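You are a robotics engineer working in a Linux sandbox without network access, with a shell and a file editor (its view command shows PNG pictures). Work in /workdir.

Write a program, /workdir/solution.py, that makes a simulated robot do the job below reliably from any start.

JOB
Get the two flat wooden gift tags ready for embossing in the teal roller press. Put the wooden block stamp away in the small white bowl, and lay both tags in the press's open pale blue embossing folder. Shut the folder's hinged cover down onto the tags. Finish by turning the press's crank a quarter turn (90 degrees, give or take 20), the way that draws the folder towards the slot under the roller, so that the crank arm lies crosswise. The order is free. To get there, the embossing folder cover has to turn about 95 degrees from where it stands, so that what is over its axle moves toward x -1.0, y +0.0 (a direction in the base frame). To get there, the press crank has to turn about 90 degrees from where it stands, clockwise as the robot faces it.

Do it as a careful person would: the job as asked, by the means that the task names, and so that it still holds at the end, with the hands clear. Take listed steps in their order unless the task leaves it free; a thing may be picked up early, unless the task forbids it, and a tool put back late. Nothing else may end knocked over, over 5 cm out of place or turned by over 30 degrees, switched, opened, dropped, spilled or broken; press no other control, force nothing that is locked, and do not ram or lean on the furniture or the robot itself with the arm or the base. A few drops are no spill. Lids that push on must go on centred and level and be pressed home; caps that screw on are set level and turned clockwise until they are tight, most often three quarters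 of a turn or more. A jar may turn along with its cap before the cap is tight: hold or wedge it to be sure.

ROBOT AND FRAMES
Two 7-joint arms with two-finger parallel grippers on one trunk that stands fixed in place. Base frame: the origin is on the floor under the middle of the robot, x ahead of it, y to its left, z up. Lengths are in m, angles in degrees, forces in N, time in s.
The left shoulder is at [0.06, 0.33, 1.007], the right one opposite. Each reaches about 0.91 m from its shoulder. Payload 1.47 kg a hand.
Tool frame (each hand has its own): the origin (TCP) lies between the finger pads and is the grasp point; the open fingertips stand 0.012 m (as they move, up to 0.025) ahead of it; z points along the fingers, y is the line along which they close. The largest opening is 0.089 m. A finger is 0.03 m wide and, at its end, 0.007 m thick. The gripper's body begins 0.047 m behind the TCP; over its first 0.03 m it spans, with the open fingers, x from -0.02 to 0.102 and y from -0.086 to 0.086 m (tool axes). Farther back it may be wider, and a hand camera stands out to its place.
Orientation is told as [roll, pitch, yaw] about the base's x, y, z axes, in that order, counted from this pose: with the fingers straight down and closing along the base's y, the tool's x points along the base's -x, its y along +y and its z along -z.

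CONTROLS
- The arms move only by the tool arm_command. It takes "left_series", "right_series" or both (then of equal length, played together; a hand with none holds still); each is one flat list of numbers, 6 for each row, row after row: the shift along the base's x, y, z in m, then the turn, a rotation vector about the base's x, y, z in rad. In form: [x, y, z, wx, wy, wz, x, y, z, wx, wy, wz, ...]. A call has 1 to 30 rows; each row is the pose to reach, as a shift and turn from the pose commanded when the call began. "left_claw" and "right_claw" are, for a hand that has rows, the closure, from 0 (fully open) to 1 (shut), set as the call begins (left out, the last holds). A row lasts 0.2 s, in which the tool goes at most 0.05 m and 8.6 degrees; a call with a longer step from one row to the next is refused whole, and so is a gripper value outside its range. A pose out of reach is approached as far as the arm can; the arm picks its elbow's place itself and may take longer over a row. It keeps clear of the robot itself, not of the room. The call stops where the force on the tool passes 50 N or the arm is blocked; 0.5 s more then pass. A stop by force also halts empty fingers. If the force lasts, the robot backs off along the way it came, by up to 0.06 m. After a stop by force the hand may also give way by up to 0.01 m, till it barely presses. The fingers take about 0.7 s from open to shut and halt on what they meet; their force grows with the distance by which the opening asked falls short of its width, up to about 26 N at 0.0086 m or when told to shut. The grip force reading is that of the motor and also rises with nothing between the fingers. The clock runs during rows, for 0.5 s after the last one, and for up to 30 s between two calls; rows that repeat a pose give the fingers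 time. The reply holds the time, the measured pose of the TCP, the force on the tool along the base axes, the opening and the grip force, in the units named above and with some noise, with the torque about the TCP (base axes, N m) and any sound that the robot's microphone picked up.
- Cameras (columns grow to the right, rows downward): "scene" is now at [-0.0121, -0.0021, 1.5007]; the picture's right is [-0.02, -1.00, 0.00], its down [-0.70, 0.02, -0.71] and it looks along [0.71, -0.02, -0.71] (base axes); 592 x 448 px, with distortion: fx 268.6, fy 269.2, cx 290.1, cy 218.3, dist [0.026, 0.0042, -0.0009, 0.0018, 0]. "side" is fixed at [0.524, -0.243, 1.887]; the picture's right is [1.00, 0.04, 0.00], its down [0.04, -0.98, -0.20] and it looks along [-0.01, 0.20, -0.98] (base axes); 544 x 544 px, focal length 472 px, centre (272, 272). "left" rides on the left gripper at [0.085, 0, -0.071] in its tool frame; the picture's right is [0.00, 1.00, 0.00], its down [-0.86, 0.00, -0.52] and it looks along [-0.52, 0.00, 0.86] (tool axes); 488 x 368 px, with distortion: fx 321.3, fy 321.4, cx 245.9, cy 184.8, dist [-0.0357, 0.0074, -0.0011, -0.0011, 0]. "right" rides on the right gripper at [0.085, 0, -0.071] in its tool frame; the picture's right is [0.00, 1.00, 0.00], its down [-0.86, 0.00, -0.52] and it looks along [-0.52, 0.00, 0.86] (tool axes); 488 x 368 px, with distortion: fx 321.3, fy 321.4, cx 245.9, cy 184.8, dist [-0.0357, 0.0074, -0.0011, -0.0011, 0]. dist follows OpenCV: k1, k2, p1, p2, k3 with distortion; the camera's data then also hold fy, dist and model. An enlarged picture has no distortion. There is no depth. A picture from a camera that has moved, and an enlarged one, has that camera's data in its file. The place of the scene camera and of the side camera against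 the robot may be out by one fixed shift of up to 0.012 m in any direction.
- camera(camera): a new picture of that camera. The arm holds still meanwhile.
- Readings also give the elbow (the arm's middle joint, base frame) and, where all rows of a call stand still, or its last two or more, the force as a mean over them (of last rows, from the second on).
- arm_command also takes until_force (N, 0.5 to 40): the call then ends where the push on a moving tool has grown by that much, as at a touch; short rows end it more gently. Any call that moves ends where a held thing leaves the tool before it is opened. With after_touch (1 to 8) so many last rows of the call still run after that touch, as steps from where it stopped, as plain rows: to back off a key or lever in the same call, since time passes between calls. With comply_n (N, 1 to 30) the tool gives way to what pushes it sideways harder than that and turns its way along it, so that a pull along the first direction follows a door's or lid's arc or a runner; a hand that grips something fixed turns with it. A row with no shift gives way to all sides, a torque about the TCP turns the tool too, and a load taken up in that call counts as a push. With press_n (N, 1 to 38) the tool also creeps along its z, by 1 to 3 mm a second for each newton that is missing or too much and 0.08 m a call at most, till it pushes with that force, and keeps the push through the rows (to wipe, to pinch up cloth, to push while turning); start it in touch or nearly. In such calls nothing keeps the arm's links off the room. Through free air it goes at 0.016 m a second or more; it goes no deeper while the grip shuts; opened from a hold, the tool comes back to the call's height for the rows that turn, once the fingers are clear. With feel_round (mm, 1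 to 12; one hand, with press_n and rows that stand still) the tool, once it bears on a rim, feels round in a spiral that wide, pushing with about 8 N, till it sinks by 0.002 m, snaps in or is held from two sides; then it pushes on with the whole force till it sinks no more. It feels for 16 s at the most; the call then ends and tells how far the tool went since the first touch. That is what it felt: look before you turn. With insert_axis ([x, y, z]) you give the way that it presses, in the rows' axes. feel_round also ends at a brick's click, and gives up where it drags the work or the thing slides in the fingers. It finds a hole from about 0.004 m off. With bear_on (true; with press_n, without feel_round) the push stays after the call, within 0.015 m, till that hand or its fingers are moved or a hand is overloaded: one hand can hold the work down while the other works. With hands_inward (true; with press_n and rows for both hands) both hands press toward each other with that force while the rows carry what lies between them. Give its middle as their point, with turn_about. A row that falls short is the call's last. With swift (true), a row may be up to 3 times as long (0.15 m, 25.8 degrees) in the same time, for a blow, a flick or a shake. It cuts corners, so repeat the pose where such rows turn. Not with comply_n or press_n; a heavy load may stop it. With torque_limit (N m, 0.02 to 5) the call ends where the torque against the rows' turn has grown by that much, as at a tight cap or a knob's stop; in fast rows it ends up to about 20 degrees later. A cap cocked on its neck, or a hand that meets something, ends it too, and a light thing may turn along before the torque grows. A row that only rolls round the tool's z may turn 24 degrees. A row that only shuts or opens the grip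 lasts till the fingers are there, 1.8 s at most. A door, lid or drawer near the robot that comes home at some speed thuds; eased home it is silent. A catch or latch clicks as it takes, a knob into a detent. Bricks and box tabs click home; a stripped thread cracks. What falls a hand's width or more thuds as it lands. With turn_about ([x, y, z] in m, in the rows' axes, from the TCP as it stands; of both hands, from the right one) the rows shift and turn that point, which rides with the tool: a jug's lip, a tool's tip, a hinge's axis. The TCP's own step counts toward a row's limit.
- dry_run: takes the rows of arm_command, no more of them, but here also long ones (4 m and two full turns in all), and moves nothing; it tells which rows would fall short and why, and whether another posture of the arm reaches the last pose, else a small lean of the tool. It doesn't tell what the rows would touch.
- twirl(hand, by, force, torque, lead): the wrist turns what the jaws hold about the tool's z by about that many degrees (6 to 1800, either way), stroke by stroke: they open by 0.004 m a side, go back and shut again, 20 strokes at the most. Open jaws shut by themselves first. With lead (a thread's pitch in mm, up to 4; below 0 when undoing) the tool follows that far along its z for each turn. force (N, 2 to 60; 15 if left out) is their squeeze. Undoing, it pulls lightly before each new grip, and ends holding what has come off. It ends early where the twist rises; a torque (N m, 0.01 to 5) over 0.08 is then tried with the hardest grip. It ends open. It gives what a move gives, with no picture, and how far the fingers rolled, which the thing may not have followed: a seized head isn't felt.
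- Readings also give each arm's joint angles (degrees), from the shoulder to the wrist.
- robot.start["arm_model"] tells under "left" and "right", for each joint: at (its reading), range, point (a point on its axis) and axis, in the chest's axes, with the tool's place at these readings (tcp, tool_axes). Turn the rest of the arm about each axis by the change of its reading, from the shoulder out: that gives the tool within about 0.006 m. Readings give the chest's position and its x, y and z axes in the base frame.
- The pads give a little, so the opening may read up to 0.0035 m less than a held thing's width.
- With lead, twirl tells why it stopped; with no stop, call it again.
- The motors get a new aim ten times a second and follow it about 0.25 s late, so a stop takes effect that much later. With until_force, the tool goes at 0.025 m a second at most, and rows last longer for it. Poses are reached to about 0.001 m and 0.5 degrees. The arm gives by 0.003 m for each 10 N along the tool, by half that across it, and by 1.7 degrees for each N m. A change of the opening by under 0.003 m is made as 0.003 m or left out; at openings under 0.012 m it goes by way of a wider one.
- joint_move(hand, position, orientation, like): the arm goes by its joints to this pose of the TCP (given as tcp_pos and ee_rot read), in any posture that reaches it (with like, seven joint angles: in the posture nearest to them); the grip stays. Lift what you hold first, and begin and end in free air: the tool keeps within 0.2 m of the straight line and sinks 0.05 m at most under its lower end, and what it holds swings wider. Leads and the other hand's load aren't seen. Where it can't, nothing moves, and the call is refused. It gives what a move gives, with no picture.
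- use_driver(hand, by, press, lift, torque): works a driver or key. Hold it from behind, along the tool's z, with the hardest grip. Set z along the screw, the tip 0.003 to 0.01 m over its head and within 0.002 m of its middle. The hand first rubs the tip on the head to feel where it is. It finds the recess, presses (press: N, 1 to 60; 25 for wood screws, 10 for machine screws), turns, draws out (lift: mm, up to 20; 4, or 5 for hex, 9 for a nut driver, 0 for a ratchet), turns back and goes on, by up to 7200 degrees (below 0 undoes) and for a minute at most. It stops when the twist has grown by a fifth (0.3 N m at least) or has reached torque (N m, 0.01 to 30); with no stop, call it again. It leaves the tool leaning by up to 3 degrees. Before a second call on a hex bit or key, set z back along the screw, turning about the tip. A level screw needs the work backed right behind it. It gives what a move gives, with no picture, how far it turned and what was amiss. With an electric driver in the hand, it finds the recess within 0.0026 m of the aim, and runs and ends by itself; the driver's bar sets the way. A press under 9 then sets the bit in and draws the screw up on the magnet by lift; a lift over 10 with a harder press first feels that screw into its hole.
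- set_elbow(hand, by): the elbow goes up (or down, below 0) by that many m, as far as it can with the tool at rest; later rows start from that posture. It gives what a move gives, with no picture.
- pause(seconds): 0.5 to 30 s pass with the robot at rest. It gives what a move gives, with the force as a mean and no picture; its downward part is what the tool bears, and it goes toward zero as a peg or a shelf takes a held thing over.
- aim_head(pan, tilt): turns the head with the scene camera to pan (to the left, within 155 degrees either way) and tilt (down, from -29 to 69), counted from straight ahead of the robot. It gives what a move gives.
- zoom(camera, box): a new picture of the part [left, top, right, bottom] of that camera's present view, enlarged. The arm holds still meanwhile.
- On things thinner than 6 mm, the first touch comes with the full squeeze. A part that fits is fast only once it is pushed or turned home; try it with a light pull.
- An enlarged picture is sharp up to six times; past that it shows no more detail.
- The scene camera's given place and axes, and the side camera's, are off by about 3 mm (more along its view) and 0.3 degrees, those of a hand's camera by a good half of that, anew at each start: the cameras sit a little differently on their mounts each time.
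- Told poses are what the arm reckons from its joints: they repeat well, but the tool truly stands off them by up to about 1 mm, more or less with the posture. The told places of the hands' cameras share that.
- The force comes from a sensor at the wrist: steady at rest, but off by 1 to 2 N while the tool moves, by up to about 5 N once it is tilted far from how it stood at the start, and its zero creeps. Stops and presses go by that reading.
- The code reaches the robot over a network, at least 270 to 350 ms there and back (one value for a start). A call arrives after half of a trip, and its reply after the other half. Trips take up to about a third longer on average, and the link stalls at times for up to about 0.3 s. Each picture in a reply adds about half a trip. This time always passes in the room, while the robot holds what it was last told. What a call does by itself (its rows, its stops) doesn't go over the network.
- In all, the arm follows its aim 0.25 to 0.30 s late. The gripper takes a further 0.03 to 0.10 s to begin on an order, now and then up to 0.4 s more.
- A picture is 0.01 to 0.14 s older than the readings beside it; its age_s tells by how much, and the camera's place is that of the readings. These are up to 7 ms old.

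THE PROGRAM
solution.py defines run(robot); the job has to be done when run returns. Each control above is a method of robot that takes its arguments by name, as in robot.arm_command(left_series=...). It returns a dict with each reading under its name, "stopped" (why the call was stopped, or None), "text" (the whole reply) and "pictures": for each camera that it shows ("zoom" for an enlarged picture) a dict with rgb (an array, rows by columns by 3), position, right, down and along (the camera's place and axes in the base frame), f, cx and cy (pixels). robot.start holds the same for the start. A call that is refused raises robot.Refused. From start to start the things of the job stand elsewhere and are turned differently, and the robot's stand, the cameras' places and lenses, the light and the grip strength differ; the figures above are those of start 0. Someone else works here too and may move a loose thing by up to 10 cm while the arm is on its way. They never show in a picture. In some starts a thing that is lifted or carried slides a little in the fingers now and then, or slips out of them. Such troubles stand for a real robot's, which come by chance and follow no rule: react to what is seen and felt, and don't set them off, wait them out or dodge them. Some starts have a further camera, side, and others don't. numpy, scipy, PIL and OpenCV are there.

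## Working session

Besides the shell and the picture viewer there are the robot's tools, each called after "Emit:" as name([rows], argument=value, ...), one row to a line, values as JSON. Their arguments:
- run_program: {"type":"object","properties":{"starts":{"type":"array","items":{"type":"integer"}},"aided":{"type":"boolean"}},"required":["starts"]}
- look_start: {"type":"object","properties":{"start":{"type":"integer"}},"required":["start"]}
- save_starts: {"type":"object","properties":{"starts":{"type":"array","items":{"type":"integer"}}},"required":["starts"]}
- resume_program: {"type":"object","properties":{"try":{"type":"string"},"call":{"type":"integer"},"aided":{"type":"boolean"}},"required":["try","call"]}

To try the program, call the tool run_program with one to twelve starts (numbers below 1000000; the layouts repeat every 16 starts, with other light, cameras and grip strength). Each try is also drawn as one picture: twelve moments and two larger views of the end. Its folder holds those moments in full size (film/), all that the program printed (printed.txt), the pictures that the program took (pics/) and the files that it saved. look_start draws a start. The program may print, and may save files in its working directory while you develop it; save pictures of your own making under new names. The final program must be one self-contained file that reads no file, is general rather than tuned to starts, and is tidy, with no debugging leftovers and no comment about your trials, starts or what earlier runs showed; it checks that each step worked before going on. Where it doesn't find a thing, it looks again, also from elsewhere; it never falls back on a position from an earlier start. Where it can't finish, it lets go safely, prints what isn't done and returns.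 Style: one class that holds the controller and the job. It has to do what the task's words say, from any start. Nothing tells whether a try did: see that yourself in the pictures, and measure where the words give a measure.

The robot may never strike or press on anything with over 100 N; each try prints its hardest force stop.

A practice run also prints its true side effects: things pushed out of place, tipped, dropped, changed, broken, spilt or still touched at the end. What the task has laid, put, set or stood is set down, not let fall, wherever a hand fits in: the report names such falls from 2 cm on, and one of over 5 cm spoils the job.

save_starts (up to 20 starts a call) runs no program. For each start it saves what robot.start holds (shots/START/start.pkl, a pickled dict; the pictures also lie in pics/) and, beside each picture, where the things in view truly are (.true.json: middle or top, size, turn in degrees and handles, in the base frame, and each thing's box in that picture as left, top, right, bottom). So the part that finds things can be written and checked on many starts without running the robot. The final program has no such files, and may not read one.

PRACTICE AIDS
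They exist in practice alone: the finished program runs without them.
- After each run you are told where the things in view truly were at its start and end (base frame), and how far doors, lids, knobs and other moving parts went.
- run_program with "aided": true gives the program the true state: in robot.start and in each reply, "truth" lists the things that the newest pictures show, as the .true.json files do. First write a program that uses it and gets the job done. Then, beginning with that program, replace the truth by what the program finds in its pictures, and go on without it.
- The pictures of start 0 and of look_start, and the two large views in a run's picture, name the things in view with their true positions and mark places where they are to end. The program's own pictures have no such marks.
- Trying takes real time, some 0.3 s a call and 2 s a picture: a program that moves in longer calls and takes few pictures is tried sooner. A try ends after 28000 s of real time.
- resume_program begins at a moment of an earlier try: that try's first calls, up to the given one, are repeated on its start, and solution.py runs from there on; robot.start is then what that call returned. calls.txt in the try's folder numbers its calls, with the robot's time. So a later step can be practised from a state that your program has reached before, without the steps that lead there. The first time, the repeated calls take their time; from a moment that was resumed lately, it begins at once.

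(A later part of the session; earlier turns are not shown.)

```bash
cd /workdir && cat dev/p3_vision.py
```

```text
    # ---------------------------------------------------------------- geometry

    @staticmethod
    def turn(roll=0.0, pitch=0.0, yaw=0.0):
        return Rotation.from_euler("xyz", [roll, pitch, yaw], degrees=True).as_matrix()

    def axes(self, pose):
        """The tool's axes at a pose, as columns."""
        return self.turn(*pose[3:]) @ self.DOWN

    @staticmethod
    def box(xs, ys, zs):
        return np.array(list(product(xs, ys, zs)), float)

    def from_press(self, points, press=None):
        press = self.press if press is None else press
        return np.asarray(points, float) @ self.turn(yaw=press[3]).T + press[:3]

    def to_press(self, points):
        return (np.asarray(points, float) - self.press[:3]) @ self.turn(yaw=self.press[3])

    def body(self, kind, size):
        """Corners of a tag or of the stamp about its middle."""
        half = np.asarray(size) / 2
        if kind == "tag":
            return np.array([[x, y, z] for x, y in self.TAG_OUTLINE for z in (-half[2], half[2])])
        return self.box(*zip(-half, half))

    def corners(self, thing):
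        return self.body(thing.kind, thing.size) @ self.turn(yaw=thing.yaw).T + thing.at

    def press_pose(self, pose):
        """A pose that is told in the press's frame, in the base frame."""
        return np.r_[self.from_press(pose[:3]), pose[3], pose[4], pose[5] + self.press[3]]

    # ---------------------------------------------------------------- pictures

    def make_view(self, camera, picture):
        """Undistorts a picture and marks wood and teal in it: +1 is, -1 is not, 0 is hidden."""
        lens = np.array([[picture["f"], 0, picture["cx"]],
                         [0, picture.get("fy", picture["f"]), picture["cy"]], [0, 0, 1.0]])
        rgb = cv2.undistort(np.ascontiguousarray(picture["rgb"]), lens,
                            np.array(picture.get("dist", np.zeros(5)), float))
        soft = cv2.GaussianBlur(rgb.astype(np.float32), (0, 0), 0.8)
        logs, light = np.log(soft + 8), soft.mean(2)
        bright = np.percentile(light, 90)
        if camera not in self.colour_cast:
            chroma = logs - logs[..., 1:2]
            white = (light > 0.7 * bright) & (light < 250) & (np.abs(chroma).max(2) < 0.2)
            self.colour_cast[camera] = np.median(chroma[white], 0) if white.any() else np.zeros(3)
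        red, green, blue = np.moveaxis(logs - self.colour_cast[camera], 2, 0)
        black = (light < 0.3 * bright) & (red - blue < 0.25) & (green - red < 0.2)
        _, blobs = cv2.connectedComponents(black.astype(np.uint8))
        fingers = black & np.isin(blobs, blobs[[0, -1]])
        seen = 1.0 - cv2.dilate(fingers.astype(np.uint8), np.ones((3, 3), np.uint8))
        warmth = red - blue
        wood = np.min([(warmth - 0.18) / 0.15, (0.75 - warmth) / 0.08,
                       (red - green - 0.3 * warmth + 0.05) / 0.025], axis=0)
        rotation = np.array([picture["right"], picture["down"], picture["along"]], float)
        return SimpleNamespace(
            eye=np.array(picture["position"], float), matrix=lens @ rotation, f=lens[0, 0],
            seen=seen.astype(np.float32), shade=green.astype(np.float32),
            wood=(np.clip(wood, -1, 1) * seen).astype(np.float32),
            teal=(np.clip((green - red - 0.28) / 0.07, -1, 1) * seen).astype(np.float32))

    @staticmethod
    def project(view, points):
        rays = (np.asarray(points, float) - view.eye) @ view.matrix.T
        return rays[..., :2] / np.maximum(rays[..., 2:], 0.005)

    @staticmethod
    def unproject(view, pixel, height):
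        ray = np.linalg.solve(view.matrix, [pixel[0], pixel[1], 1.0])
        return view.eye + ray * (height - view.eye[2]) / min(ray[2], -0.05)

    @staticmethod
    def sample(image, pixels):
        return map_coordinates(image, [pixels[..., 1], pixels[..., 0]], order=1, cval=0.0)

    def plan_view(self, view, images, height, cell):
        """Redraws images as seen from above on a level plane; also gives each cell's place."""
        rows, columns = view.seen.shape
        frame = np.array([self.unproject(view, pixel, height)[:2]
                          for pixel in product((0, columns), (0, rows))])
        low = np.maximum(frame.min(0), view.eye[:2] - 0.5)
        high = np.maximum(np.minimum(frame.max(0), view.eye[:2] + 0.5), low + 0.15)
        places = np.stack(np.meshgrid(np.arange(low[0], high[0], cell),
                                      np.arange(low[1], high[1], cell), [height]), -1)[:, :, 0]
        pixels = self.project(view, places).astype(np.float32)
        return places, [cv2.remap(image, pixels, None, cv2.INTER_LINEAR) for image in images]

    @staticmethod
    def peaks(score, floor, spacing, count):
        score, found = score.copy(), []
        while len(found) < count and score.max() > floor:
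            row, column = np.unravel_index(score.argmax(), score.shape)
            found.append((row, column))
            cv2.circle(score, (int(column), int(row)), int(spacing), float(floor), -1)
        return found

    @staticmethod
    def climb(score, start, steps, rounds=250):
        """Maximises score near start; steps give the scale of each variable."""
        start, steps = np.asarray(start, float), np.asarray(steps, float)
        simplex = np.vstack([np.zeros(len(start)), np.eye(len(start))])
        best = minimize(lambda u: -score(start + u * steps), simplex[0], method="Nelder-Mead",
                        options=dict(initial_simplex=simplex, xatol=0.03, fatol=1e9, maxfev=rounds))
        return start + best.x * steps, -best.fun

    # ---------------------------------------------------------------- seeing the press

    def press_parts(self, cover, crank):
        """Convex parts from back to front as (is teal, corners), in the press's frame."""
        feed = np.array([0, self.FEED_PER_DEGREE * crank, 0])
        ring = [(np.cos(a), np.sin(a)) for a in np.linspace(0, 2 * np.pi, 10, endpoint=False)]
        profile = [(0.046, 0.006), (0.035, 0.102), (0.029, 0.111), (0.024, 0.1155)]

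        def plate(side):
            return np.array([[side * x, hand * y, z] for x in (0.079, 0.093)
                             for hand in (-1, 1) for y, z in profile])

        def rod(xs, height, radius):
            points = np.array([[x, radius * c, height + radius * s] for x in xs for c, s in ring])
            return points @ self.turn(roll=crank).T + [0, 0, self.CRANK_AXIS[2]]

        def leaf(spans, half_width, half_depth):
            points = self.box([-s for s in spans], (-half_width, half_width),
                              (-half_depth, half_depth))
            return points @ self.turn(pitch=cover).T + self.HINGE + feed

        arm = (-0.116, -0.108)
        return [(True, plate(1)),
                (False, self.box((-0.079, 0.079), (-0.205, 0.205), (0, 0.04))),
                (False, leaf((0, self.COVER_LENGTH), 0.083, 0.001)),
                (True, leaf((0.127, 0.133), 0.018, 0.0015)),
                (False, rod((-0.079, 0.079), 0, 0.02)),
                (True, self.box((-0.079, 0.079), (-0.019, 0.019), (0.101, 0.111))),
                (True, plate(-1)),
                (False, rod((-0.108, -0.095), 0, 0.015)),
                (False, np.vstack([rod(arm, 0, 0.012), rod(arm, self.CRANK_RADIUS, 0.009)])),
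                (True, rod((-0.165, -0.12), self.CRANK_RADIUS, 0.0105))]

    def teal_match(self, view, parts, press):
        """Teal pixels less other pixels under the drawn model, and the drawn area."""
        drawn = np.zeros(view.teal.shape, np.uint8)
        rotation = self.turn(yaw=press[3])
        for teal, points in parts:
            pixels = np.clip(self.project(view, points @ rotation.T + press[:3]), -2000, 2000)
            cv2.fillConvexPoly(drawn, cv2.convexHull(np.round(pixels * 16).astype(np.int32)),
                               255 * teal, cv2.LINE_AA, 4)
        x, y, w, h = cv2.boundingRect(drawn)
        drawn = drawn[y:y + h, x:x + w]
        return float((view.teal[y:y + h, x:x + w] * drawn).sum()) / 255, float(drawn.sum()) / 255

    def fit_press(self, views, guess, free_height=False):
        """Refines the press's [x, y, z, yaw]; also gives the share of the model that matches."""
        parts = self.press_parts(self.cover, self.crank)
        free = [0, 1, 2, 3] if free_height else [0, 1, 3]
        press = np.array(guess, float)

        def match(values):
            press[free] = values
            return sum(self.teal_match(view, parts, press)[0] for view in views)

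        for step in (0.008, 0.002):
            press[free], best = self.climb(match, press[free], np.array([1, 1, 1, 400])[free] * step)
        return press, best / (1 + sum(self.teal_match(view, parts, press)[1] for view in views))

    def spot_press(self, view):
        """Looks for the press anywhere in a view; gives guesses, each with its quality."""
        _, _, stats, middles = cv2.connectedComponentsWithStats((view.teal > 0).astype(np.uint8))
        parts = self.press_parts(self.cover, self.crank)
        for blob in 1 + np.argsort(-stats[1:, cv2.CC_STAT_AREA])[:2]:
            x, y, _ = self.unproject(view, middles[blob], self.DESK_HEIGHT + 0.09)
            guesses = [np.array([x + dx, y + dy, self.DESK_HEIGHT, yaw]) for dx, dy, yaw in
                       product((-0.02, 0.01, 0.04, 0.07), (-0.02, 0, 0.02), range(-40, 41, 10))]
            yield self.fit_press([view], max(guesses, key=lambda g: self.teal_match(view, parts, g)[0]))

    def read_angle(self, view, part):
        """The cover's or the crank's angle that fits the view best, or None if it is hidden."""
        angles = np.arange(0, 100, 1.0) if part == "cover" else np.arange(-20, 200, 1.0)
        states = [(a, self.crank) if part == "cover" else (self.cover, a) for a in angles]
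        scores = np.array([self.teal_match(view, self.press_parts(*state), self.press)[0]
                           for state in states])
        return angles[scores.argmax()] if scores.max() - np.median(scores) > 40 else None

    # ---------------------------------------------------------------- seeing loose things

    def rim_samples(self, view, corners):
        """Pixels just inside and just outside the outline of a convex body."""
        hull = cv2.convexHull(self.project(view, corners).astype(np.float32))[:, 0].astype(float)
        sides = np.roll(hull, -1, 0) - hull
        lengths = np.linalg.norm(sides, axis=1) + 1e-9
        ends = np.cumsum(lengths)
        along = (np.arange(72) + 0.5) / 72 * ends[-1]
        side = np.searchsorted(ends, along)
        way = sides[side] / lengths[side, None]
        points = hull[side] + way * (along - ends[side] + lengths[side])[:, None]
        scale = view.f / np.linalg.norm(corners.mean(0) - view.eye)
        offsets = (np.array([0.0004, 0.0015, 0.0035]) * scale + 0.5)[:, None, None]
        outward = way[:, ::-1] * [1, -1]
        return points - offsets * outward, points + offsets * outward

    def contrast(self, view, corners):
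        inside, outside = self.rim_samples(view, corners)
        return (self.sample(view.wood, inside).mean() - self.sample(view.wood, outside).mean()) / 2

    def match_quality(self, view, corners):
        """The share of an outline that parts wood from something else; hidden parts count half."""
        inside, outside = (pixels[1] for pixels in self.rim_samples(view, corners))
        hidden = self.sample(view.seen, inside) * self.sample(view.seen, outside) < 0.5
        middle = inside.mean(0)
        filled = self.sample(view.wood, np.array([middle + (inside - middle) * share
                                                  for share in (0.2, 0.5, 0.8)]))
        if hidden.mean() > 0.55 or (filled < -0.5).mean() > 0.2 or (filled > 0).mean() < 0.35:
            return 0.0
        wood_in, wood_out = self.sample(view.wood, inside), self.sample(view.wood, outside)
        brighter = self.sample(view.shade, inside) - self.sample(view.shade, outside)
        edge = (wood_in > -0.3) & ((wood_in - wood_out > 0.8) | ((wood_out > 0) & (brighter > 0.15)))
        return float(np.where(hidden, 0.5, edge).mean())

    def fit_resting(self, view, kind, size, place, yaw, floor):
        """Fits a thing that lies level, its middle within a few millimetres of place's height."""
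        body = self.body(kind, size)
        sight = (place - view.eye) / (place - view.eye)[2]

        def middle(v):
            return np.array([v[0], v[1], place[2]]) + sight * np.clip(v[3], -0.004, 0.004)

        def corners(v):
            return body @ self.turn(yaw=v[2]).T + middle(v)

        def match(v):
            return self.contrast(view, corners(v)) - 1500 * v[3] ** 2

        values = [place[0], place[1], yaw, 0]
        for step in (0.003, 0.001):
            values, score = self.climb(match, values, [step, step, 1500 * step, 0.001], 120)
        return SimpleNamespace(kind=kind, size=np.array(size), at=np.r_[middle(values)[:2], place[2]],
                               yaw=values[2], floor=floor, downhill=None, score=score,
                               quality=self.match_quality(view, corners(values)))

    def fit_leaning(self, view, kind, size, place, yaw, downhill):
        """Fits a thing that has one edge on the table and another up against something."""
        body = self.body(kind, size)

        def corners(v):
            points = Rotation.from_rotvec([-v[4], v[3], 0]).apply(body @ self.turn(yaw=v[2]).T)
            return points + [v[0], v[1], self.press[2] - points[:, 2].min()]

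        def match(v):
            return self.contrast(view, corners(v))

        def refine(values):
            for step in (0.006, 0.002):
                values, score = self.climb(match, values, step * np.array([1, 1, 1500, 30, 30]), 150)
            return score, values

        score, values = max((refine([*place[:2], heading, *downhill[:2] * slope])
                             for heading, slope in product((yaw, yaw + 180), (0.4, 0.8))),
                            key=lambda fit: fit[0])
        points, slope = corners(values), np.hypot(*values[3:])
        propped = slope > 0.2 and (self.walls(points, 0.01) > self.press[2] + 0.03).any()
        return SimpleNamespace(kind=kind, size=np.array(size), at=points.mean(0), yaw=values[2],
                               floor=self.press[2], downhill=np.r_[values[3:], 0] / slope,
                               score=score - 0.05, quality=propped * self.match_quality(view, points))

    def wood_patches(self, view, outline, height, count):
        """Places and headings at which a flat outline covers wood and is ringed by none."""
        cell, radius = 0.003, 22
        places, (wood,) = self.plan_view(view, [view.wood], height, cell)
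        yaws, scores = np.arange(0, 180, 10), []
        for yaw in yaws:
            shape = np.zeros((2 * radius + 1,) * 2, np.uint8)
            points = outline @ self.turn(yaw=yaw)[:2, :2].T / cell + radius
            cv2.fillConvexPoly(shape, cv2.convexHull(np.round(points * 16).astype(np.int32)),
                               1, shift=4)
            ring = cv2.dilate(shape, np.ones((5, 5), np.uint8)) - shape
            kernel = (0.6 * shape / shape.sum() - 0.4 * ring / ring.sum()).astype(np.float32)
            scores.append(cv2.filter2D(wood, -1, kernel, borderType=cv2.BORDER_CONSTANT))
        scores = np.array(scores)
        return [(places[row, column], yaws[scores[:, row, column].argmax()])
                for row, column in self.peaks(scores.max(0), 0.4, 8, count)]

    def support(self, place):
        """Height of the press's bed or of the table at a place."""
        x, y, _ = self.to_press(place)
        on_press = abs(x) < 0.079 and abs(y) < 0.205
        return self.press[2] + (self.FOLDER[2] if on_press else 0.0)

    def sight_things(self, view):
        """Fits tags and stamps to the patches of wood on the table and on the press."""
        stamp_outline = self.box((-0.027, 0.027), (-0.017, 0.017), [0])[:, :2]
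        for level in (self.press[2], self.press[2] + self.FOLDER[2]):
            for place, yaw in self.wood_patches(view, self.TAG_OUTLINE, level + self.TAG[2] / 2, 4):
                if abs(self.support(place) - level) < 0.01:
                    for heading in (yaw, yaw + 180):
                        yield self.fit_resting(view, "tag", self.TAG, place, heading, level)
            for place, _ in self.wood_patches(view, stamp_outline, level + 0.017, 6):
                if abs(self.support(place) - level) < 0.01:
                    floor = level + self.BOWL_FLOOR * self.in_bowl(place)
                    for size, height in self.STAMP_RESTS:
                        body = self.body("stamp", size)
                        at = self.unproject(view, self.project(view, place), floor + height)
                        yaw = max(range(0, 180, 15), key=lambda a: self.contrast(
                            view, body @ self.turn(yaw=a).T + at))
                        yield self.fit_resting(view, "stamp", size, at, yaw, floor)
        ways = np.array([self.turn(yaw=yaw)[:, 0] for yaw in range(0, 360, 5)])
        for kind, size, outline in (("tag", self.TAG, 0.85 * self.TAG_OUTLINE),
                                    ("stamp", self.STAMP_RESTS[0][0], stamp_outline)):
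            for place, yaw in self.wood_patches(view, outline, self.press[2] + 0.022, 4):
                walled = self.walls(place + 0.055 * ways, 0) > self.press[2] + 0.03
                if 0.05 < walled.mean() < 0.55 or self.in_bowl(place):
                    uphill = walled @ ways + 1e-3 * ways[0]
                    yield self.fit_leaning(view, kind, size, place, yaw,
                                           -uphill / np.linalg.norm(uphill))

    @staticmethod
    def sift(sightings):
        """The best sightings that make up one stamp and two tags, each in a place of its own."""
        things, room = [], {"stamp": 1, "tag": 2}
        for new in sorted(sightings, key=lambda thing: -thing.quality - thing.score):
            if new.quality > 0.68 and room[new.kind] and all(
                    np.linalg.norm((new.at - thing.at)[:2]) > 0.035 for thing in things):
                room[new.kind] -= 1
                things.append(new)
        return things

    def see_bowl(self, view):
        """Finds the bowl's rim as a ring of edges that face one middle; gives that and a score."""
        cell, radius = 0.001, 54
        places, (shade, seen, wood, teal) = self.plan_view(
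            view, [view.shade, view.seen, view.wood, view.teal],
            self.press[2] + self.BOWL_HEIGHT, cell)
        plain = cv2.erode(((seen > 0.99) & (wood < 0) & (teal < 0)).astype(np.uint8),
                          np.ones((7, 7), np.uint8)).astype(np.float32)
        down, across = np.gradient(cv2.GaussianBlur(shade, (0, 0), 1.0))
        slope = across + 1j * down
        facing = plain * slope ** 2 / (np.abs(slope) ** 2 + 0.008 ** 2)
        y, x = np.mgrid[-radius:radius + 1, -radius:radius + 1]
        ring = np.exp(-0.5 * ((np.hypot(x, y) * cell - self.BOWL_RADIUS + 0.001) / 0.0015) ** 2)
        ring /= ring.sum()
        bearing = 2 * np.arctan2(y, x)

        def gather(image, kernel):
            return cv2.filter2D(image.astype(np.float32), -1, kernel.astype(np.float32),
                                borderType=cv2.BORDER_CONSTANT)

        score = ((gather(facing.real, ring * np.cos(bearing))
                  + gather(facing.imag, ring * np.sin(bearing)))
                 / np.maximum(gather(plain, ring), 0.6))
        score -= 0.3 * np.linalg.norm((places - view.eye)[..., :2], axis=2) ** 2
        score[(np.abs(self.to_press(places)[..., :2]) < [0.11, 0.235]).all(2)] = 0
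        best = np.unravel_index(score.argmax(), score.shape)
        return places[best].copy(), score[best]

    def in_bowl(self, place):
        return self.bowl is not None and np.linalg.norm(place[:2] - self.bowl[:2]) < 0.03
```

```bash
cd /workdir && sed -n 1,420p dev/p4_job.py
```

```text
    # ---------------------------------------------------------------- finding things

    def find_press(self):
        """Spots the press from afar, then measures it from two close views."""
        pictures = self.robot.start["pictures"]
        views = [self.make_view(camera, picture) for camera, picture in pictures.items()]
        for pan in (0, -40, 40, 0):
            guesses = [guess for view in views for guess in self.spot_press(view)]
            for self.press, quality in sorted(guesses, key=lambda guess: -guess[1])[:3]:
                if quality > 0.4 and self.measure_press():
                    return
            self.call("aim_head", pan=pan, tilt=45)
            views = [self.look(camera) for camera in ("scene", "left", "right")]
        raise RuntimeError("the press is not to be seen")

    def measure_press(self):
        self.rest("right")
        views = []
        for pose in self.WATCH_POSES:
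            self.travel("left", self.within_reach("left", self.press_pose(pose)))
            views.append(self.look("left"))
            self.press, quality = self.fit_press(views, self.press, free_height=len(views) > 1)
        self.watch_bias = self.fit_press(views[1:], self.press)[0] - self.press
        return quality > 0.55

    def check_press(self):
        """Follows the press if it has been moved."""
        view = self.look("left")
        seen, quality = self.fit_press([view], self.press + self.watch_bias)
        shift = seen - self.watch_bias - self.press
        if quality < 0.4 or np.linalg.norm(shift[:2]) > 0.008 or abs(shift[3]) > 3:
            self.press = max([(seen, quality), *self.spot_press(view)], key=lambda g: g[1])[0]
            if not self.measure_press():
                raise RuntimeError("the press has gone out of sight")

    def survey(self):
        """Looks at place after place until the bowl, the stamp and both tags are plainly seen."""
        sightings, bowl_score = [], 0.0
        for place in self.SEARCH_PLACES:
            distance = 0.27 if place[2] else 0.34
            self.travel("right", self.view_pose("right", self.from_press(place), distance))
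            self.set_fingers("right", self.WIDE)
            view = self.look("right")
            bowl, score = self.see_bowl(view)
            if score > max(bowl_score, 0.58):
                self.bowl, bowl_score = bowl, score
            sightings += self.sight_things(view)
            self.things = self.sift(sightings)
            if bowl_score > 0.65 and sum(thing.quality > 0.87 for thing in self.things) == 3:
                return

    def find_again(self, thing):
        """Updates a thing from the hand's present view; gives how far it was off, or None."""
        view = self.look("right")
        if thing.downhill is None:
            seen = self.fit_resting(view, thing.kind, thing.size, thing.at, thing.yaw, thing.floor)
        else:
            seen = self.fit_leaning(view, thing.kind, thing.size, thing.at, thing.yaw, thing.downhill)
        if seen.quality < 0.9:
            others = [other.at for other in self.things if other is not thing]
            rivals = [new for new in self.sift([seen, *self.sight_things(view)])
                      if new.kind == thing.kind and new.quality > 0.78
                      and all(np.linalg.norm(new.at - at) > 0.03 for at in others)]
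            in_place = np.linalg.norm(seen.at - thing.at) < 0.007 and seen.quality > 0.55
            if rivals:
                seen = rivals[0]
            elif not (in_place and thing.quality > 0.8):
                return None
        turned = np.radians(abs((seen.yaw - thing.yaw + 90) % 180 - 90))
        shift = np.linalg.norm(seen.at - thing.at)
        miss = shift + 0.03 * turned if seen.downhill is None else shift / 2
        vars(thing).update(vars(seen), quality=max(seen.quality, thing.quality))
        return miss

    # ---------------------------------------------------------------- picking up

    def tip_pose(self, place, opening, roll, lean, yaw):
        """The pose that has the fingertips about a place, their lowest corner level with it."""
        pose = np.r_[place, roll, lean, yaw].astype(float)
        axes = self.axes(pose)
        pose[:3] -= axes[:, 2] * self.tip_ahead(opening)
        return self.raised(pose, np.abs(axes[2, :2]) @ [0.015, opening / 2 + 0.007])

    def grip_options(self, thing):
        """Ways to pinch a thing, plainest first. Only the stamp is tall enough for a rolled hand."""
        is_tag = thing.kind == "tag"
        bearing, now = self.bearing("right", thing.at), self.pose("right")[5]
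        if thing.downhill is None:
            sides = [(thing.yaw + 90 * quarter, thing.size[1 - quarter % 2])
                     for quarter in range(0, 4, 1 + is_tag)]
        else:
            sides = [] if is_tag else [(heading, 0.058) for heading in range(0, 360, 30)]
        options = []
        for (heading, width), roll, lean, slide, (gap, margin) in product(
                sides,
                (0,) if is_tag else (0, -9, 9, -16, 16, -22, 22, -28, 28),
                range(-12, 13, 4) if is_tag else range(-30, 31, 5),
                (0, -0.012, 0.012, -0.022, 0.022) if is_tag else (0, -0.008, 0.008),
                ((0.016, 0.006), (0.012, 0.004), (0.008, 0.002))):
            yaw = (heading - bearing + 22) % 360 + bearing - 382
            cost = (abs(roll) * 0.2 + abs(lean) * (0.25 if is_tag else 0.08) + abs(slide) * 90
                    - margin * 500 + width * 100 + (abs(yaw - now) + abs(yaw + 30)) / 150)
            bites = abs(roll) * width < 0.9 and (roll == 0 or gap > 0.01)
            if bites and yaw > max(bearing - 320, -285):
                options.append((cost, (roll, lean, yaw), slide, width, width + gap, margin))
        return [option[1:] for option in sorted(options)]

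    def plan_grip(self, thing):
        """The plainest grip that is in reach and clear of everything else, or None."""
        top = thing.at[2] + thing.size[2] / 2
        for angles, slide, width, opening, margin in self.grip_options(thing):
            level = max(top - 0.015 - 0.0005 * abs(angles[0]), thing.floor + 0.002)
            place = np.r_[thing.at[:2], thing.floor if thing.kind == "tag" else level]
            pose = self.tip_pose(place + self.turn(yaw=angles[2])[:, 0] * slide, opening, *angles)
            if (max(self.stretch("right", self.raised(pose, h)) for h in (0, 0.03)) < self.REACH
                    and self.headroom(pose, self.hand_points(opening), margin, thing) > -0.0005):
                return SimpleNamespace(pose=pose, opening=opening, width=width)
        return None

    def plan_drag(self, tag):
        """First and last fingertip pose of a stroke that slides a tag into the open, or None."""
        if tag.downhill is None:
            top = tag.at + [0, 0, tag.size[2] / 2]
            shifts = [length * self.turn(yaw=yaw)[:, 0]
                      for length in (0.03, 0.05, 0.08, 0.12) for yaw in range(0, 360, 30)]
            strokes = ((top, top + 1.2 * shift) for shift in shifts if self.slide_helps(tag, shift))
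        else:
            uphill = [0, 0, (tag.at[2] - tag.floor) / 0.035] - tag.downhill
            tops = [tag.at + length * uphill for length in (0.035, 0.027, 0.019, 0.011)]
            strokes = ((top, np.r_[(top + 0.075 * tag.downhill)[:2], tag.floor]) for top in tops)
        bearing, shape = self.bearing("right", tag.at), self.hand_points(0)
        stances = sorted(product(bearing - np.arange(30, 300, 15), range(-30, 31, 5)),
                         key=lambda stance: abs(stance[1]) + abs(stance[0] - bearing) / 50)
        for stroke in strokes:
            for yaw, lean in stances:
                corner = self.turn(yaw=yaw)[:, 0] * 0.014 * np.sign(lean)
                poses = [self.tip_pose(place - corner, 0, 0, lean, yaw)
                         for place in np.linspace(*stroke, 3)]
                if all(self.stretch("right", self.raised(pose, 0.02)) < self.REACH
                       and self.headroom(pose, shape, 0.003, tag) > -0.001 for pose in poses):
                    return poses[0], poses[-1]
        return None

    def slide_helps(self, tag, shift):
        """Whether a shift is free, keeps a tag on its support and leads to a grip with room."""
        home = tag.at
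        try:
            for share in (0.3, 0.65, 1.0):
                tag.at = home + share * shift
                if (self.terrain(self.corners(tag), 0, tag).max() > tag.floor + 0.002
                        or self.support(tag.at + 0.5 * shift) < tag.floor - 0.01
                        or self.to_press(tag.at)[0] < min(-0.1, self.to_press(home)[0])):
                    return False
            grip = self.plan_grip(tag)
            return grip is not None and grip.opening > grip.width + 0.015
        finally:
            tag.at = home

    def drag(self, tag):
        """Slides a tag out of a tight spot, or off what it leans on, under the shut fingers."""
        for _ in range(3):
            stroke = self.plan_drag(tag)
            if stroke is None:
                return
            start, end = stroke
            self.travel("right", self.within_reach("right", self.raised(start, 0.08)))
            miss = self.find_again(tag)
            if miss is None:
                return
            if miss < 0.008:
                self.set_fingers("right", 0)
                self.travel("right", self.raised(start, 0.02))
                self.move("right", self.raised(start, -0.025), step=0.003, until_force=3)
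                for pose in self.between([start, end], 0.02, 90):
                    pose[2] = self.pose("right")[2]
                    self.move("right", pose, step=0.0012, press_n=6)
                self.move("right", self.raised(self.pose("right"), 0.025), step=0.01)
                return

    def approach(self, thing):
        """Closes in on a thing, looking at every stage; gives the grip, or None if there is none."""
        near, arrived = False, False
        for _ in range(7):
            grip = self.plan_grip(thing)
            if grip is None:
                break
            off = np.abs(self.pose("right") - grip.pose)
            if (not near or off[:2].max() > 0.012 or off[3:].max() > 8
                    or abs(grip.opening - self.opening("right")) > 0.002):
                self.travel("right", self.within_reach("right", self.raised(grip.pose, 0.08)))
                self.set_fingers("right", grip.opening)
            if arrived:
                return grip
            low = self.raised(grip.pose, 0.012 + thing.size[2])
            if near and not self.move("right", low, step=0.005, until_force=6):
                break
            miss = self.find_again(thing)
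            if miss is None:
                break
            arrived, near = near and miss < 0.004, miss < 0.015
        return None

    def pick_up(self, thing):
        grip = self.approach(thing)
        if grip is None:
            if thing.kind == "tag" and self.plan_grip(thing) is None:
                self.drag(thing)
            return False
        self.move("right", self.raised(grip.pose, 0.008 if thing.kind == "tag" else 0.018))
        if thing.kind == "tag":
            self.move("right", self.raised(grip.pose, -0.007), step=0.002, until_force=3)
            growth = self.tip_ahead(grip.width) - self.tip_ahead(self.opening("right"))
            self.move("right", self.raised(self.pose("right"), growth - 0.0003))
        else:
            self.move("right", grip.pose, step=0.005, until_force=4)
        self.set_fingers("right", 0)
        pose = self.pose("right")
        if self.opening("right") < (grip.width - 0.004 if thing.kind == "tag" else 0.015):
            self.let_go(grip.opening)
            return False
        if thing.kind == "tag":
            felt = pose[2] - self.tip_pose([0, 0, thing.floor], grip.width, 0, pose[4], 0)[2]
            self.press[2] += felt
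            thing.at[2] += felt
            thing.floor += felt
        shape = (self.corners(thing) - pose[:3]) @ self.axes(pose)
        shape[:, 1] -= (shape[:, 1].min() + shape[:, 1].max()) / 2
        self.things = [other for other in self.things if other is not thing]
        self.held = SimpleNamespace(kind=thing.kind, shape=shape, width=self.opening("right"),
                                    lean=pose[4], sole=thing.at[2] - thing.size[2] / 2 - thing.floor)
        return True

    def holding(self):
        return self.held is not None and self.opening("right") > 0.008

    def let_go(self, opening):
        self.set_fingers("right", opening)
        self.held = None
        self.move("right", self.raised(self.pose("right"), 0.03), step=0.01)

    # ---------------------------------------------------------------- carrying

    def skim(self, waypoints):
        """Poses along waypoints, each raised just enough for hand and load to pass.

        The stamp can sag in the fingers, so it gets more room, and it stays above the bowl's rim.
        """
        shape = np.vstack([self.hand_points(self.held.width),
                           self.held.shape + [0, 0, self.held.sole]])
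        poses = np.array([waypoints[0], *self.between(waypoints, 0.02, 7.4)])
        heights = [pose[2] - self.headroom(pose, shape, min(0.001 + 0.003 * index, 0.012))
                   for index, pose in enumerate(poses)]
        poses[:, 2] = maximum_filter1d(heights, 3) + 0.014
        if self.held.kind == "stamp":
            over_rim = self.load_pose([0, 0, self.press[2] + self.BOWL_HEIGHT], *poses[0, 3:])[2]
            poses[:, 2] = np.maximum(poses[:, 2] + 0.008, over_rim + 0.027)
        return poses

    def carry(self, goal):
        """Takes the load low over the table to above a pose, round the other things."""
        start = self.pose("right")
        ways = []
        for x, y in product((-0.1, -0.05, 0, 0.05), np.arange(-0.56, -0.26, 0.04)):
            place = self.from_press([x, y, 0])
            yaw = min(goal[5], self.bearing("right", place) - 22)
            via = np.r_[place[:2], start[2], 0, start[4], yaw]
            poses = self.skim([start, via, goal])
            steps = np.linalg.norm(np.diff(poses[:, :2], axis=0), axis=1)
            cost = steps.sum() + 0.01 * len(poses) + 3 * np.abs(np.diff(poses[:, 2])).sum()
            cost += 20 * max(0, max(self.stretch("right", p) for p in poses) - self.REACH)
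            for thing in self.things:
                apart = np.linalg.norm(poses[1:, :2] - thing.at[:2], axis=1)
                cost += 80 * steps @ np.clip(0.09 - apart, 0, None)
            ways.append((cost, poses))
        poses = min(ways, key=lambda way: way[0])[1]
        return (self.move("right", poses[0], step=0.006) and self.holding()
                and self.move("right", *poses[1:]) and self.holding())

    def check_load(self, view):
        """Measures how the load sits between the fingers now."""
        pose, shape = self.pose("right"), self.held.shape
        tip = np.array([0, 0, self.tip_ahead(self.held.width)])

        def slid(values):
            return (shape - tip) @ self.turn(pitch=values[2]).T + tip + [values[0], 0, values[1]]

        def placed(values):
            return slid(values) @ self.axes(pose).T + pose[:3]

        def match(values):
            return self.contrast(view, placed(values))

        values, score = max((self.climb(match, [0, sag, 0], [0.004, 0.003, 4]) for sag in (0, 0.01)),
                            key=lambda fit: fit[1])
        if score > match([0, 0, 0]) + 0.06 and self.match_quality(view, placed(values)) > 0.65:
            self.held.shape = slid(values)

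    def load_pose(self, place, roll, pitch, yaw):
        """The pose that sets the load down with its middle over a place."""
        points = self.held.shape @ self.axes([0, 0, 0, roll, pitch, yaw]).T
        foot = np.r_[(points.min(0) + points.max(0))[:2] / 2, points[:, 2].min() - self.held.sole]
        return np.r_[place - foot, roll, pitch, yaw]

    def set_down(self, pose, gap):
        """Lowers the load till it bears and opens by gap; False if it bore on something higher."""
        above = np.r_[pose[:2], self.pose("right")[2], pose[3:]]
        self.move("right", above, step=0.02)
        self.move("right", self.raised(pose, -0.008), step=0.003, until_force=2.5)
        if not self.holding():
            return False
        if self.pose("right")[2] > pose[2] + 0.022:
            self.move("right", above, step=0.01)
            return False
        self.let_go(self.opening("right") + gap)
        return True

    def put_aside(self):
        """Sets down whatever is still held on the nearest free patch of table, and opens."""
        if self.holding():
            pose = self.pose("right")
            places = self.from_press(self.box((-0.09, -0.03, 0.03), np.arange(-0.6, -0.3, 0.04), [0]))
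            crowding = self.terrain(places, 0.06) - self.press[2]
            place = places[np.argmin(crowding * 1000 + np.linalg.norm(places - pose[:3], axis=1))]
            yaw = min(pose[5], self.bearing("right", place) - 30)
            goal = self.load_pose(place, 0, self.held.lean, yaw)
            if self.carry(goal):
                self.set_down(goal, 0.012)
        if self.holding():
            self.move("right", self.raised(self.pose("right"), -0.15), step=0.004, until_force=2.5)
        if self.held:
            self.let_go(self.held.width + 0.012)

    # ---------------------------------------------------------------- the job

    def stow_stamp(self, stamp):
        """Sets the stamp in the bowl, but not if held askew or end to end: that would wedge."""
        if not self.pick_up(stamp) or self.held.width > 0.04 or stamp.downhill is not None:
            return
        for _ in range(3):
            yaw = min(self.pose("right")[5], self.bearing("right", self.bowl) - 30)
            short = self.turn(yaw=yaw)[:, 0] * 0.03
            if not self.carry(self.load_pose(self.bowl + short, 0, self.held.lean, yaw)):
                return
            view = self.look("right")
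            self.check_load(view)
            bowl, score = self.see_bowl(view)
            if score < 0.5:
                return
            moved, self.bowl = np.linalg.norm(bowl - self.bowl), bowl
            floor = np.r_[bowl[:2], self.press[2] + self.BOWL_FLOOR]
            if moved < 0.02 and self.set_down(self.load_pose(floor, 0, self.held.lean, yaw), 0.012):
                return
            if not self.holding():
                return

    def in_folder(self, tag):
        offsets = np.abs(self.to_press(self.corners(tag)) - self.FOLDER)
        return bool((offsets[:, :2] < self.FOLDER_HALF + 0.002).all())

    def free_slot(self):
        """The middle of a free half of the folder, in the press's frame, or None."""
        spans = [self.to_press(self.corners(thing))[:, 1] - self.FOLDER[1]
                 for thing in self.things if thing.floor > self.press[2] + 0.02]
        for y in (0.022, 0.026, -0.046, -0.049, -0.052):
            if all(span.min() > y + 0.041 or span.max() < y - 0.041 for span in spans):
                return self.FOLDER + [-0.006, y, 0]
        return None

    def plan_laying(self, slot):
        """The most nearly level way to lay the held tag in a slot."""
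        shape = self.hand_points(self.held.width + 0.008)
        options = []
        for roll, pitch in product((0, 3, 6, 9), range(-16, 5, 2)):
            pose = self.load_pose(self.from_press(slot), roll, pitch, self.press[3])
            stretch = max(self.stretch("right", self.raised(pose, h)) for h in (0, 0.03))
            cramped = sum(self.headroom(pose, shape, margin) < -0.004 for margin in (0.002, 0.007))
            options.append((roll + abs(pitch - self.held.lean) + 15 * cramped
                            + 3000 * max(0, stretch - self.REACH), pose))
        return min(options, key=lambda option: option[0])[1]

    def lay_tag(self, tag):
        if not self.pick_up(tag):
            return
        slot = self.free_slot()
        if slot is not None and self.carry(self.plan_laying(slot)):
            self.check_load(self.look("right"))
            self.set_down(self.plan_laying(slot), 0.008)

    def misplaced(self):
        """The things that have yet to be moved, a tag that takes up both slots among them."""
        things = [thing for thing in self.things
                  if not (self.in_folder(thing) if thing.kind == "tag" else self.in_bowl(thing.at))]
        on_press = [thing for thing in self.things if thing.floor > self.press[2] + 0.02]
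        if self.free_slot() is None and any(thing.kind == "tag" for thing in things):
            return on_press
        return things

    def fill_folder(self):
        """Stows the stamp and lays the tags, one thing at a time, until a survey finds all done."""
        tried = []

        def rank(thing):
            setbacks = sum(np.linalg.norm(thing.at - place) < 0.015 for place in tried)
            return (setbacks // 2, thing.quality < 0.8, thing.kind == "tag",
                    self.plan_grip(thing) is None, -self.to_press(thing.at)[1])

        for _ in range(16):
            self.check_press()
            self.survey()
            pending = self.misplaced()
            if not pending and len(self.things) == 3:
                return
            if pending and self.bowl is not None:
                thing = min(pending, key=rank)
                tried.append(thing.at.copy())
                if thing.kind == "stamp":
                    self.stow_stamp(thing)
                else:
                    self.lay_tag(thing)
                self.put_aside()
```

```bash
cd /workdir && sed -n 421,900p dev/p4_job.py
```

```text
        raise RuntimeError("the stamp and the tags could not all be found and placed")

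    def cover_pose(self, angle, back=0.0):
        """The pose that has the cover's free edge loosely between the fingertips."""
        roll = np.interp(angle, [10, 70, 95], [60, 35, 28])
        depth = np.interp(angle, [5, 30], [0.008, 0.014])
        edge = self.HINGE + self.turn(pitch=angle) @ [depth / 2 - self.COVER_LENGTH, -0.04, 0]
        pose = np.r_[edge, roll, 0, -90]
        ahead = depth / 2 * np.cos(np.radians(roll - 90 + angle)) - self.tip_ahead(0.026)
        pose[:3] += self.axes(pose)[:, 2] * (ahead - back)
        return self.press_pose(pose)

    def shut_cover(self):
        for _ in range(4):
            self.check_press()
            angle = self.read_angle(self.look("left"), "cover")
            if angle is not None and angle < 12:
                self.cover = angle
                return
            if angle is not None and abs(angle - self.cover) > 7:
                self.cover = angle
            self.travel("right", self.cover_pose(self.cover, 0.06))
            self.set_fingers("right", 0.026)
            if self.move("right", self.cover_pose(self.cover), step=0.005, until_force=4):
                arc = [self.cover_pose(a) for a in np.linspace(self.cover, 6, 30)[1:]]
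                self.move("right", *arc, until_force=6)
            pose = self.pose("right")
            away = np.r_[self.turn(yaw=self.press[3]) @ [-0.03, 0, 0.005], 0, 0, 0]
            self.move("right", pose + away, step=0.005)
            self.move("right", self.raised(pose + away, 0.14))
            self.rest("right")
        raise RuntimeError("the cover does not stay shut")

    def crank_pose(self, angle, back=0.0):
        """The pose that has the crank's handle loosely between the fingers."""
        handle = self.CRANK_AXIS + self.turn(roll=angle) @ [0, 0, self.CRANK_RADIUS]
        pose = np.r_[handle, 0.7 * angle - 15, 0, 0]
        pose[:3] -= self.axes(pose)[:, 2] * (0.005 + back)
        return self.press_pose(pose)

    def turn_crank(self):
        for _ in range(4):
            self.travel("left", self.within_reach("left", self.press_pose(self.WATCH_POSES[0])))
            angle = self.read_angle(self.look("left"), "crank")
            if angle is not None and abs(angle - self.crank) > 5:
                self.crank = angle
            if angle is not None and abs(angle - 90) < 12:
                return
            end = 96 if self.crank < 90 else 84
            self.travel("left", self.crank_pose(self.crank, 0.08))
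            self.set_fingers("left", 0.05)
            if self.move("left", self.crank_pose(self.crank), step=0.01, until_force=5):
                self.set_fingers("left", 0.029)
                for self.crank in np.linspace(self.crank, end, 5)[1:]:
                    if not self.move("left", self.crank_pose(self.crank), step=0.004, until_force=25):
                        break
                self.set_fingers("left", 0.045)
            self.move("left", self.crank_pose(self.crank, 0.045), step=0.015)
        raise RuntimeError("the crank does not stand crosswise")

    def stand_down(self):
        """Leaves nothing in the fingers and the hands above the work."""
        try:
            self.put_aside()
            for hand in ("right", "left"):
                pose = self.pose(hand)
                if self.press is not None and pose[2] < self.press[2] + 0.22:
                    self.move(hand, self.within_reach(hand, self.raised(pose, 0.1)), until_force=10)
        except self.robot.Refused as refusal:
            print("The hands stay where they are:", refusal)

    def run(self):
        steps = [("find the press", self.find_press),
                 ("put the stamp in the bowl and the tags in the folder", self.fill_folder),
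                 ("shut the cover", self.shut_cover), ("turn the crank", self.turn_crank)]
        try:
            while steps:
                steps[0][1]()
                steps.pop(0)
            print("Done: stamp in the bowl, tags under the cover, crank crosswise.")
        except (RuntimeError, self.robot.Refused) as trouble:
            print(f"Stopped, as {trouble}. Not done:", "; ".join(name for name, _ in steps))
            self.stand_down()


def run(robot):
    TagEmbosser(robot).run()
```

```bash
cd /workdir && cat dev/hooks.py dev/scen.py dev/scen1.py dev/build.sh dev/t_sight.py dev/maps.py dev/brief.py dev/lg.sh; ls runs | tail -20
```

```text
# ======== dev hooks ========
import pickle as _pk, time as _tm, traceback as _tb
_L=open('log.txt','w')
def _log(*a): print(*a,file=_L,flush=True)
def _f(x):
    if isinstance(x,SimpleNamespace):
        if hasattr(x,'matrix'): return 'view'
        if hasattr(x,'quality'): return '<%s %s y%.0f q%.2f h%.3f%s>'%(x.kind,np.round(x.at,4),x.yaw,x.quality,x.size[2],'' if x.downhill is None else ' LEAN%s'%x.downhill.round(1))
        if hasattr(x,'shape'): return '<held c%s w%.4f>'%(np.round((x.shape.min(0)+x.shape.max(0))/2,4),x.width)
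        return str({k:_f(v) for k,v in vars(x).items()})
    if isinstance(x,(list,tuple)): return '['+', '.join(_f(v) for v in x)+']'
    if isinstance(x,np.ndarray): return str(np.round(x,4).tolist())
    if isinstance(x,float): return '%.4f'%x
    return str(x)
np.set_printoptions(suppress=True,linewidth=200)
class Dev(TagEmbosser):
    n=0; k=0
    def call(self,control,**a):
        self.k+=1
        try: rep=super().call(control,**a)
        except self.robot.Refused as e:
            _log('  REFUSED',control,e); raise
        if control in('arm_command','joint_move'):
            h=a.get('hand') or ('left' if 'left_series' in a else 'right')
            extra=[l for l in rep['text'].split('\n') if ':' not in l[:45] or 'sound' in l or 'hear' in l or 'stopped' in l]
            extra=[l[:190] for l in extra if 'allow a turn' not in l and 'changed by as much' not in l]
            _log('    #%d %.1f %s n%d'%(self.k,rep['clock'],h[0],len(a.get(h+'_series',[]))//6),rep[h+'_tcp_pos'],rep[h+'_ee_rot'],'F',rep[h+'_ft_force'],'op',rep[h+'_opening'],'J',[int(j) for j in rep[h+'_joint angles']],'STOP' if rep['stopped'] else '',*extra)
        if control=='camera':
            self.n+=1; c=a['camera']
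            st={k:getattr(self,k) for k in ('press','bowl','things','held','cover','crank','colour_cast')}
            _pk.dump(dict(rep['pictures'][c],camera=c,truth=rep.get('truth'),st=st,pose=self.pose(c) if c!='scene' else None,opening=rep.get(c+'_opening')),open('v%02d.pkl'%self.n,'wb'))
            T=rep.get('truth') or []
            _log('  #%d pic'%self.k,self.n,c,*['%s%s y%s t%s'%(t['name'][:4],t['centre'],t['yaw'],t['tilt']) for t in T if t['name'][:4] in('wood','plyw','bead')],*['%s=%s'%(t['name'][-5:],t['now']) for t in T if t['name'][-5:] in('cover','crank')])
        return rep
def _wrap(name,show=()):
    def f(self,*a,**k):
        t=_tm.process_time(); r=getattr(TagEmbosser,name)(self,*a,**k)
        _log(name,_f(list(a)),'->',_f(r),*['%s=%s'%(s,_f(getattr(self,s))) for s in show],'cpu%.1f'%(_tm.process_time()-t))
        return r
    setattr(Dev,name,f)
for _n,_s in dict(measure_press=('press','watch_bias'),check_press=(),survey=('bowl','things'),find_again=(),approach=(),pick_up=('held',),carry=(),check_load=('held',),set_down=(),read_angle=(),free_slot=(),plan_laying=(),rest=(),drag=(),plan_drag=(),put_aside=(),fill_folder=('press',)).items():
    if hasattr(TagEmbosser,_n): _wrap(_n,_s)
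def _sb(self,view):
    r=TagEmbosser.see_bowl(self,view)
    if r[1]>.4: _log('see_bowl',_f(r[0]),'%.2f'%r[1])
    return r
Dev.see_bowl=_sb
def run(robot):
    d=Dev(robot)
    try: d.run()
    except Exception: _log(_tb.format_exc()); print(_tb.format_exc()[-600:])
    print('clock',d.state['clock'],'pics',d.n,'calls',d.k)


# ======== dev scenarios: make trouble on purpose, then run the job ========
def _get(d,kind,i=0):
    for _ in range(3):
        d.survey()
        t=[t for t in d.things if t.kind==kind and (kind=='stamp' or t.floor<.78)]
        t=sorted(t,key=lambda t:-t.at[1])[min(i,len(t)-1)]
        if d.pick_up(t): return True
def _put(d,place,roll,pitch,yaw,drop=0):
    goal=d.load_pose(d.from_press(place),roll,pitch,yaw)
    d.carry(goal)
    if not d.holding(): return d.put_aside()
    if drop: d.move('right',d.raised(goal,drop),step=.01); d.let_go(d.held.width+.008)
    else: d.set_down(goal,.008)
    d.put_aside()
def run(robot):
    d=Dev(robot)
    try:
        d.find_press()
        SCEN(d)
        _log('=== scenario set up')
        d.run()
    except Exception: _log(_tb.format_exc()); print(_tb.format_exc()[-600:])
    print('clock',d.state['clock'],'pics',d.n,'calls',d.k)
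def _stamp(d):
    for _ in range(4):
        d.survey()
        t=[t for t in d.things if t.kind=='stamp']
        if t and d.pick_up(t[0]) and d.held.width<.04 and t[0].downhill is None: return True
        d.put_aside()
def SCEN(d):
    px,py=round(d.press[0],2),round(d.press[1],2)
    if (px,py)==(.61,.15):
        P=[([-.03,-.212,.046],0,0,-90,.02),([-.02,-.207,.046],0,0,-50,.02),([-.04,-.218,.046],0,0,-120,.02)]
    if (px,py)==(.61,.2):
        P=[([-.05,-.23,.0],0,72,-90,.05),([-.05,-.26,.0],0,72,-90,.06),([-.05,-.26,.0],0,65,-90,.09)]
    for p in P:
        if not _stamp(d): return
        _put(d,*p); _log('=== dropped')
#!/bin/sh
cd /workdir
cat dev/p1_head.py > solution.py; echo >> solution.py
cat dev/p2_motion.py | sed '1{/^$/d}' >> solution.py; cat dev/p3_vision.py dev/p4_job.py >> solution.py
[ "$1" = final ] || cat dev/hooks.py >> solution.py
python3 -m py_compile solution.py
import sys,pickle
exec(open('solution.py').read().split('# ======== dev hooks')[0])
np.set_printoptions(precision=3,suppress=True,linewidth=200)
def load(f):
    d=pickle.load(open(f,'rb')); e=TagEmbosser(SimpleNamespace(start=pickle.load(open('shots/0/start.pkl','rb')))); vars(e).update(d['st']); return e,e.make_view(d['camera'],d),d
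if __name__=='__main__':
  for f in sys.argv[1:]:
    e,v,d=load(f)
    print(f,[(t['name'][:4],t['centre'],t['yaw'],t['tilt']) for t in d['truth'] or [] if t['name'][:4] in('wood','plyw')])
    for t in sorted(e.sight_things(v),key=lambda t:-t.quality-t.score)[:6]: print('  ',t.kind,t.at,round(t.yaw),'q%.2f s%.2f'%(t.quality,t.score),t.downhill)
import sys,pickle,numpy as np,cv2
src=open('dev/p1_head.py').read()+open('dev/p3_vision.py').read()
exec(src)
rows=[]
for f in sys.argv[1:]:
    d=pickle.load(open(f,'rb'))
    e=TagEmbosser(); e.colour_cast=dict(d['st']['colour_cast'])
    v=e.make_view(d['camera'],d)
    m=np.stack([np.clip(v.wood,0,1),np.clip(v.teal,0,1),1-v.seen],-1)*255
    rows.append(np.vstack([d['rgb'],m.astype(np.uint8)]))
n=4
while len(rows)%n: rows.append(rows[0]*0)
im=np.vstack([np.hstack(rows[i:i+n]) for i in range(0,len(rows),n)])
cv2.imwrite('pics/v.png',im[...,::-1])
"""Short digest of dev logs: python3 dev/brief.py runs/008*"""
import sys,re
for d in sys.argv[1:]:
    L=open(d+'/log.txt').read().split('\n'); out=[]; n=0
    for l in L:
        if ' pic ' in l[:14]: n=l.split()[2]
        if 'left the tool' in l: out.append('SLIP@%s'%l.split()[0])
        elif 'stopped' in l and 'force on the tool changed' not in l: out.append('STOP(%s %s)'%(l.split()[0],l.split('stopped')[1][:70]))
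        elif 'short' in l or 'REFUSED' in l or 'Traceback' in l or 'sound' in l or 'hear' in l: out.append('!'+l.split()[0]+l[-90:])
        m=re.match(r'(\w+) \[.*?\] -> (\S+)',l)
        if not m: continue
        k,r=m.groups()
        if k=='survey': out.append('S%s:%s%s'%(n,''.join(t[0]+q[1:] for t,q in re.findall(r'<(\w+) .*?q(\S+)',l)),''))
        if k=='find_again' and (r=='None' or float(r)>.005): out.append('fa%s=%s'%(n,r))
        if k=='pick_up': out.append('pick%s%s'%(l[10].upper(),'' if r=='True' else 'FAIL'))
        if k in('carry','set_down') and r!='True': out.append(k+'FAIL')
        if k=='read_angle': out.append(l.split()[2][:2]+r[:4])
        if k in('drag','rest','slide'): out.append(k[:5])
    print(d[5:],' '.join(out))
#!/bin/sh
# dev/lg.sh RUN FROM TO : compact log without moves
grep -v '^    #' $1/log.txt | grep -v '^check_press\|^see_bowl\|^put_aside\|^free_slot\| left wood' | sed 's/bead\[[^]]*\] y[^ ]* t0//; s/cover=.*//; s/ cpu0\..//' | cut -c1-${W:-220} | sed -n "$2,$3p"
008_start1
008_start11
008_start12
008_start2
008_start8
009_start12
010_start12
011_start12
011_start2
011_start8
012_start10
012_start12
012_start8
013_start12
013_start2
014_start10
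014_start12
014_start4
015_start14
015_start15
```

```bash
cd /workdir && cat dev/tv2.py; python3 dev/maps.py runs/015_start14/v08.pkl runs/015_start14/v09.pkl runs/015_start15/v08.pkl runs/015_start15/v80.pkl; ls pics
```

```text
import sys,time,pickle,json,glob
src=open('dev/p1_head.py').read()+open('dev/p2_motion.py').read()+open('dev/p3_vision.py').read()
exec(src)
np.set_printoptions(precision=1,suppress=True,linewidth=200)
for s in (1,2,3,4,8,9,11,12):
    T=[t for f in glob.glob(f'shots/{s}/pics/*.true.json') for t in json.load(open(f))['things']]
    g=lambda n:[t for t in T if t['name']==n]
    D=[pickle.load(open(f'runs/006_start{s}/v0{i}.pkl','rb')) for i in range(1,7)]
    P=D[0]['st']['press']
    e=TagEmbosser.__new__(TagEmbosser); e.things=[]; e.colour_cast=D[0]['st']['colour_cast']; e.cover=95; e.crank=0; e.bowl=None
    V=[e.make_view(d['camera'],d) for d in D]; e.press=P
    out='%d'%s
    for v in V[3:]:
        t0=time.time(); S=list(e.sight_things(v))
        out+='\n  %.1fs n%d '%(time.time()-t0,len(S))
        for t in e.sift(S):
            b=min(g('plywood gift tag' if t.kind=='tag' else 'wood block stamp'),key=lambda u:np.linalg.norm(u['centre']-t.at))
            out+=' |%s%s %s %.0f q%.2f s%.2f'%(t.kind[0],'' if t.kind=='tag' else t.size[2],(t.at-b['centre'])[:2]*1000,(t.yaw-b['yaw']+90)%180-90,t.quality,t.score)
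    print(out)
all_left.png
all_right.png
all_scene.png
v.png
```

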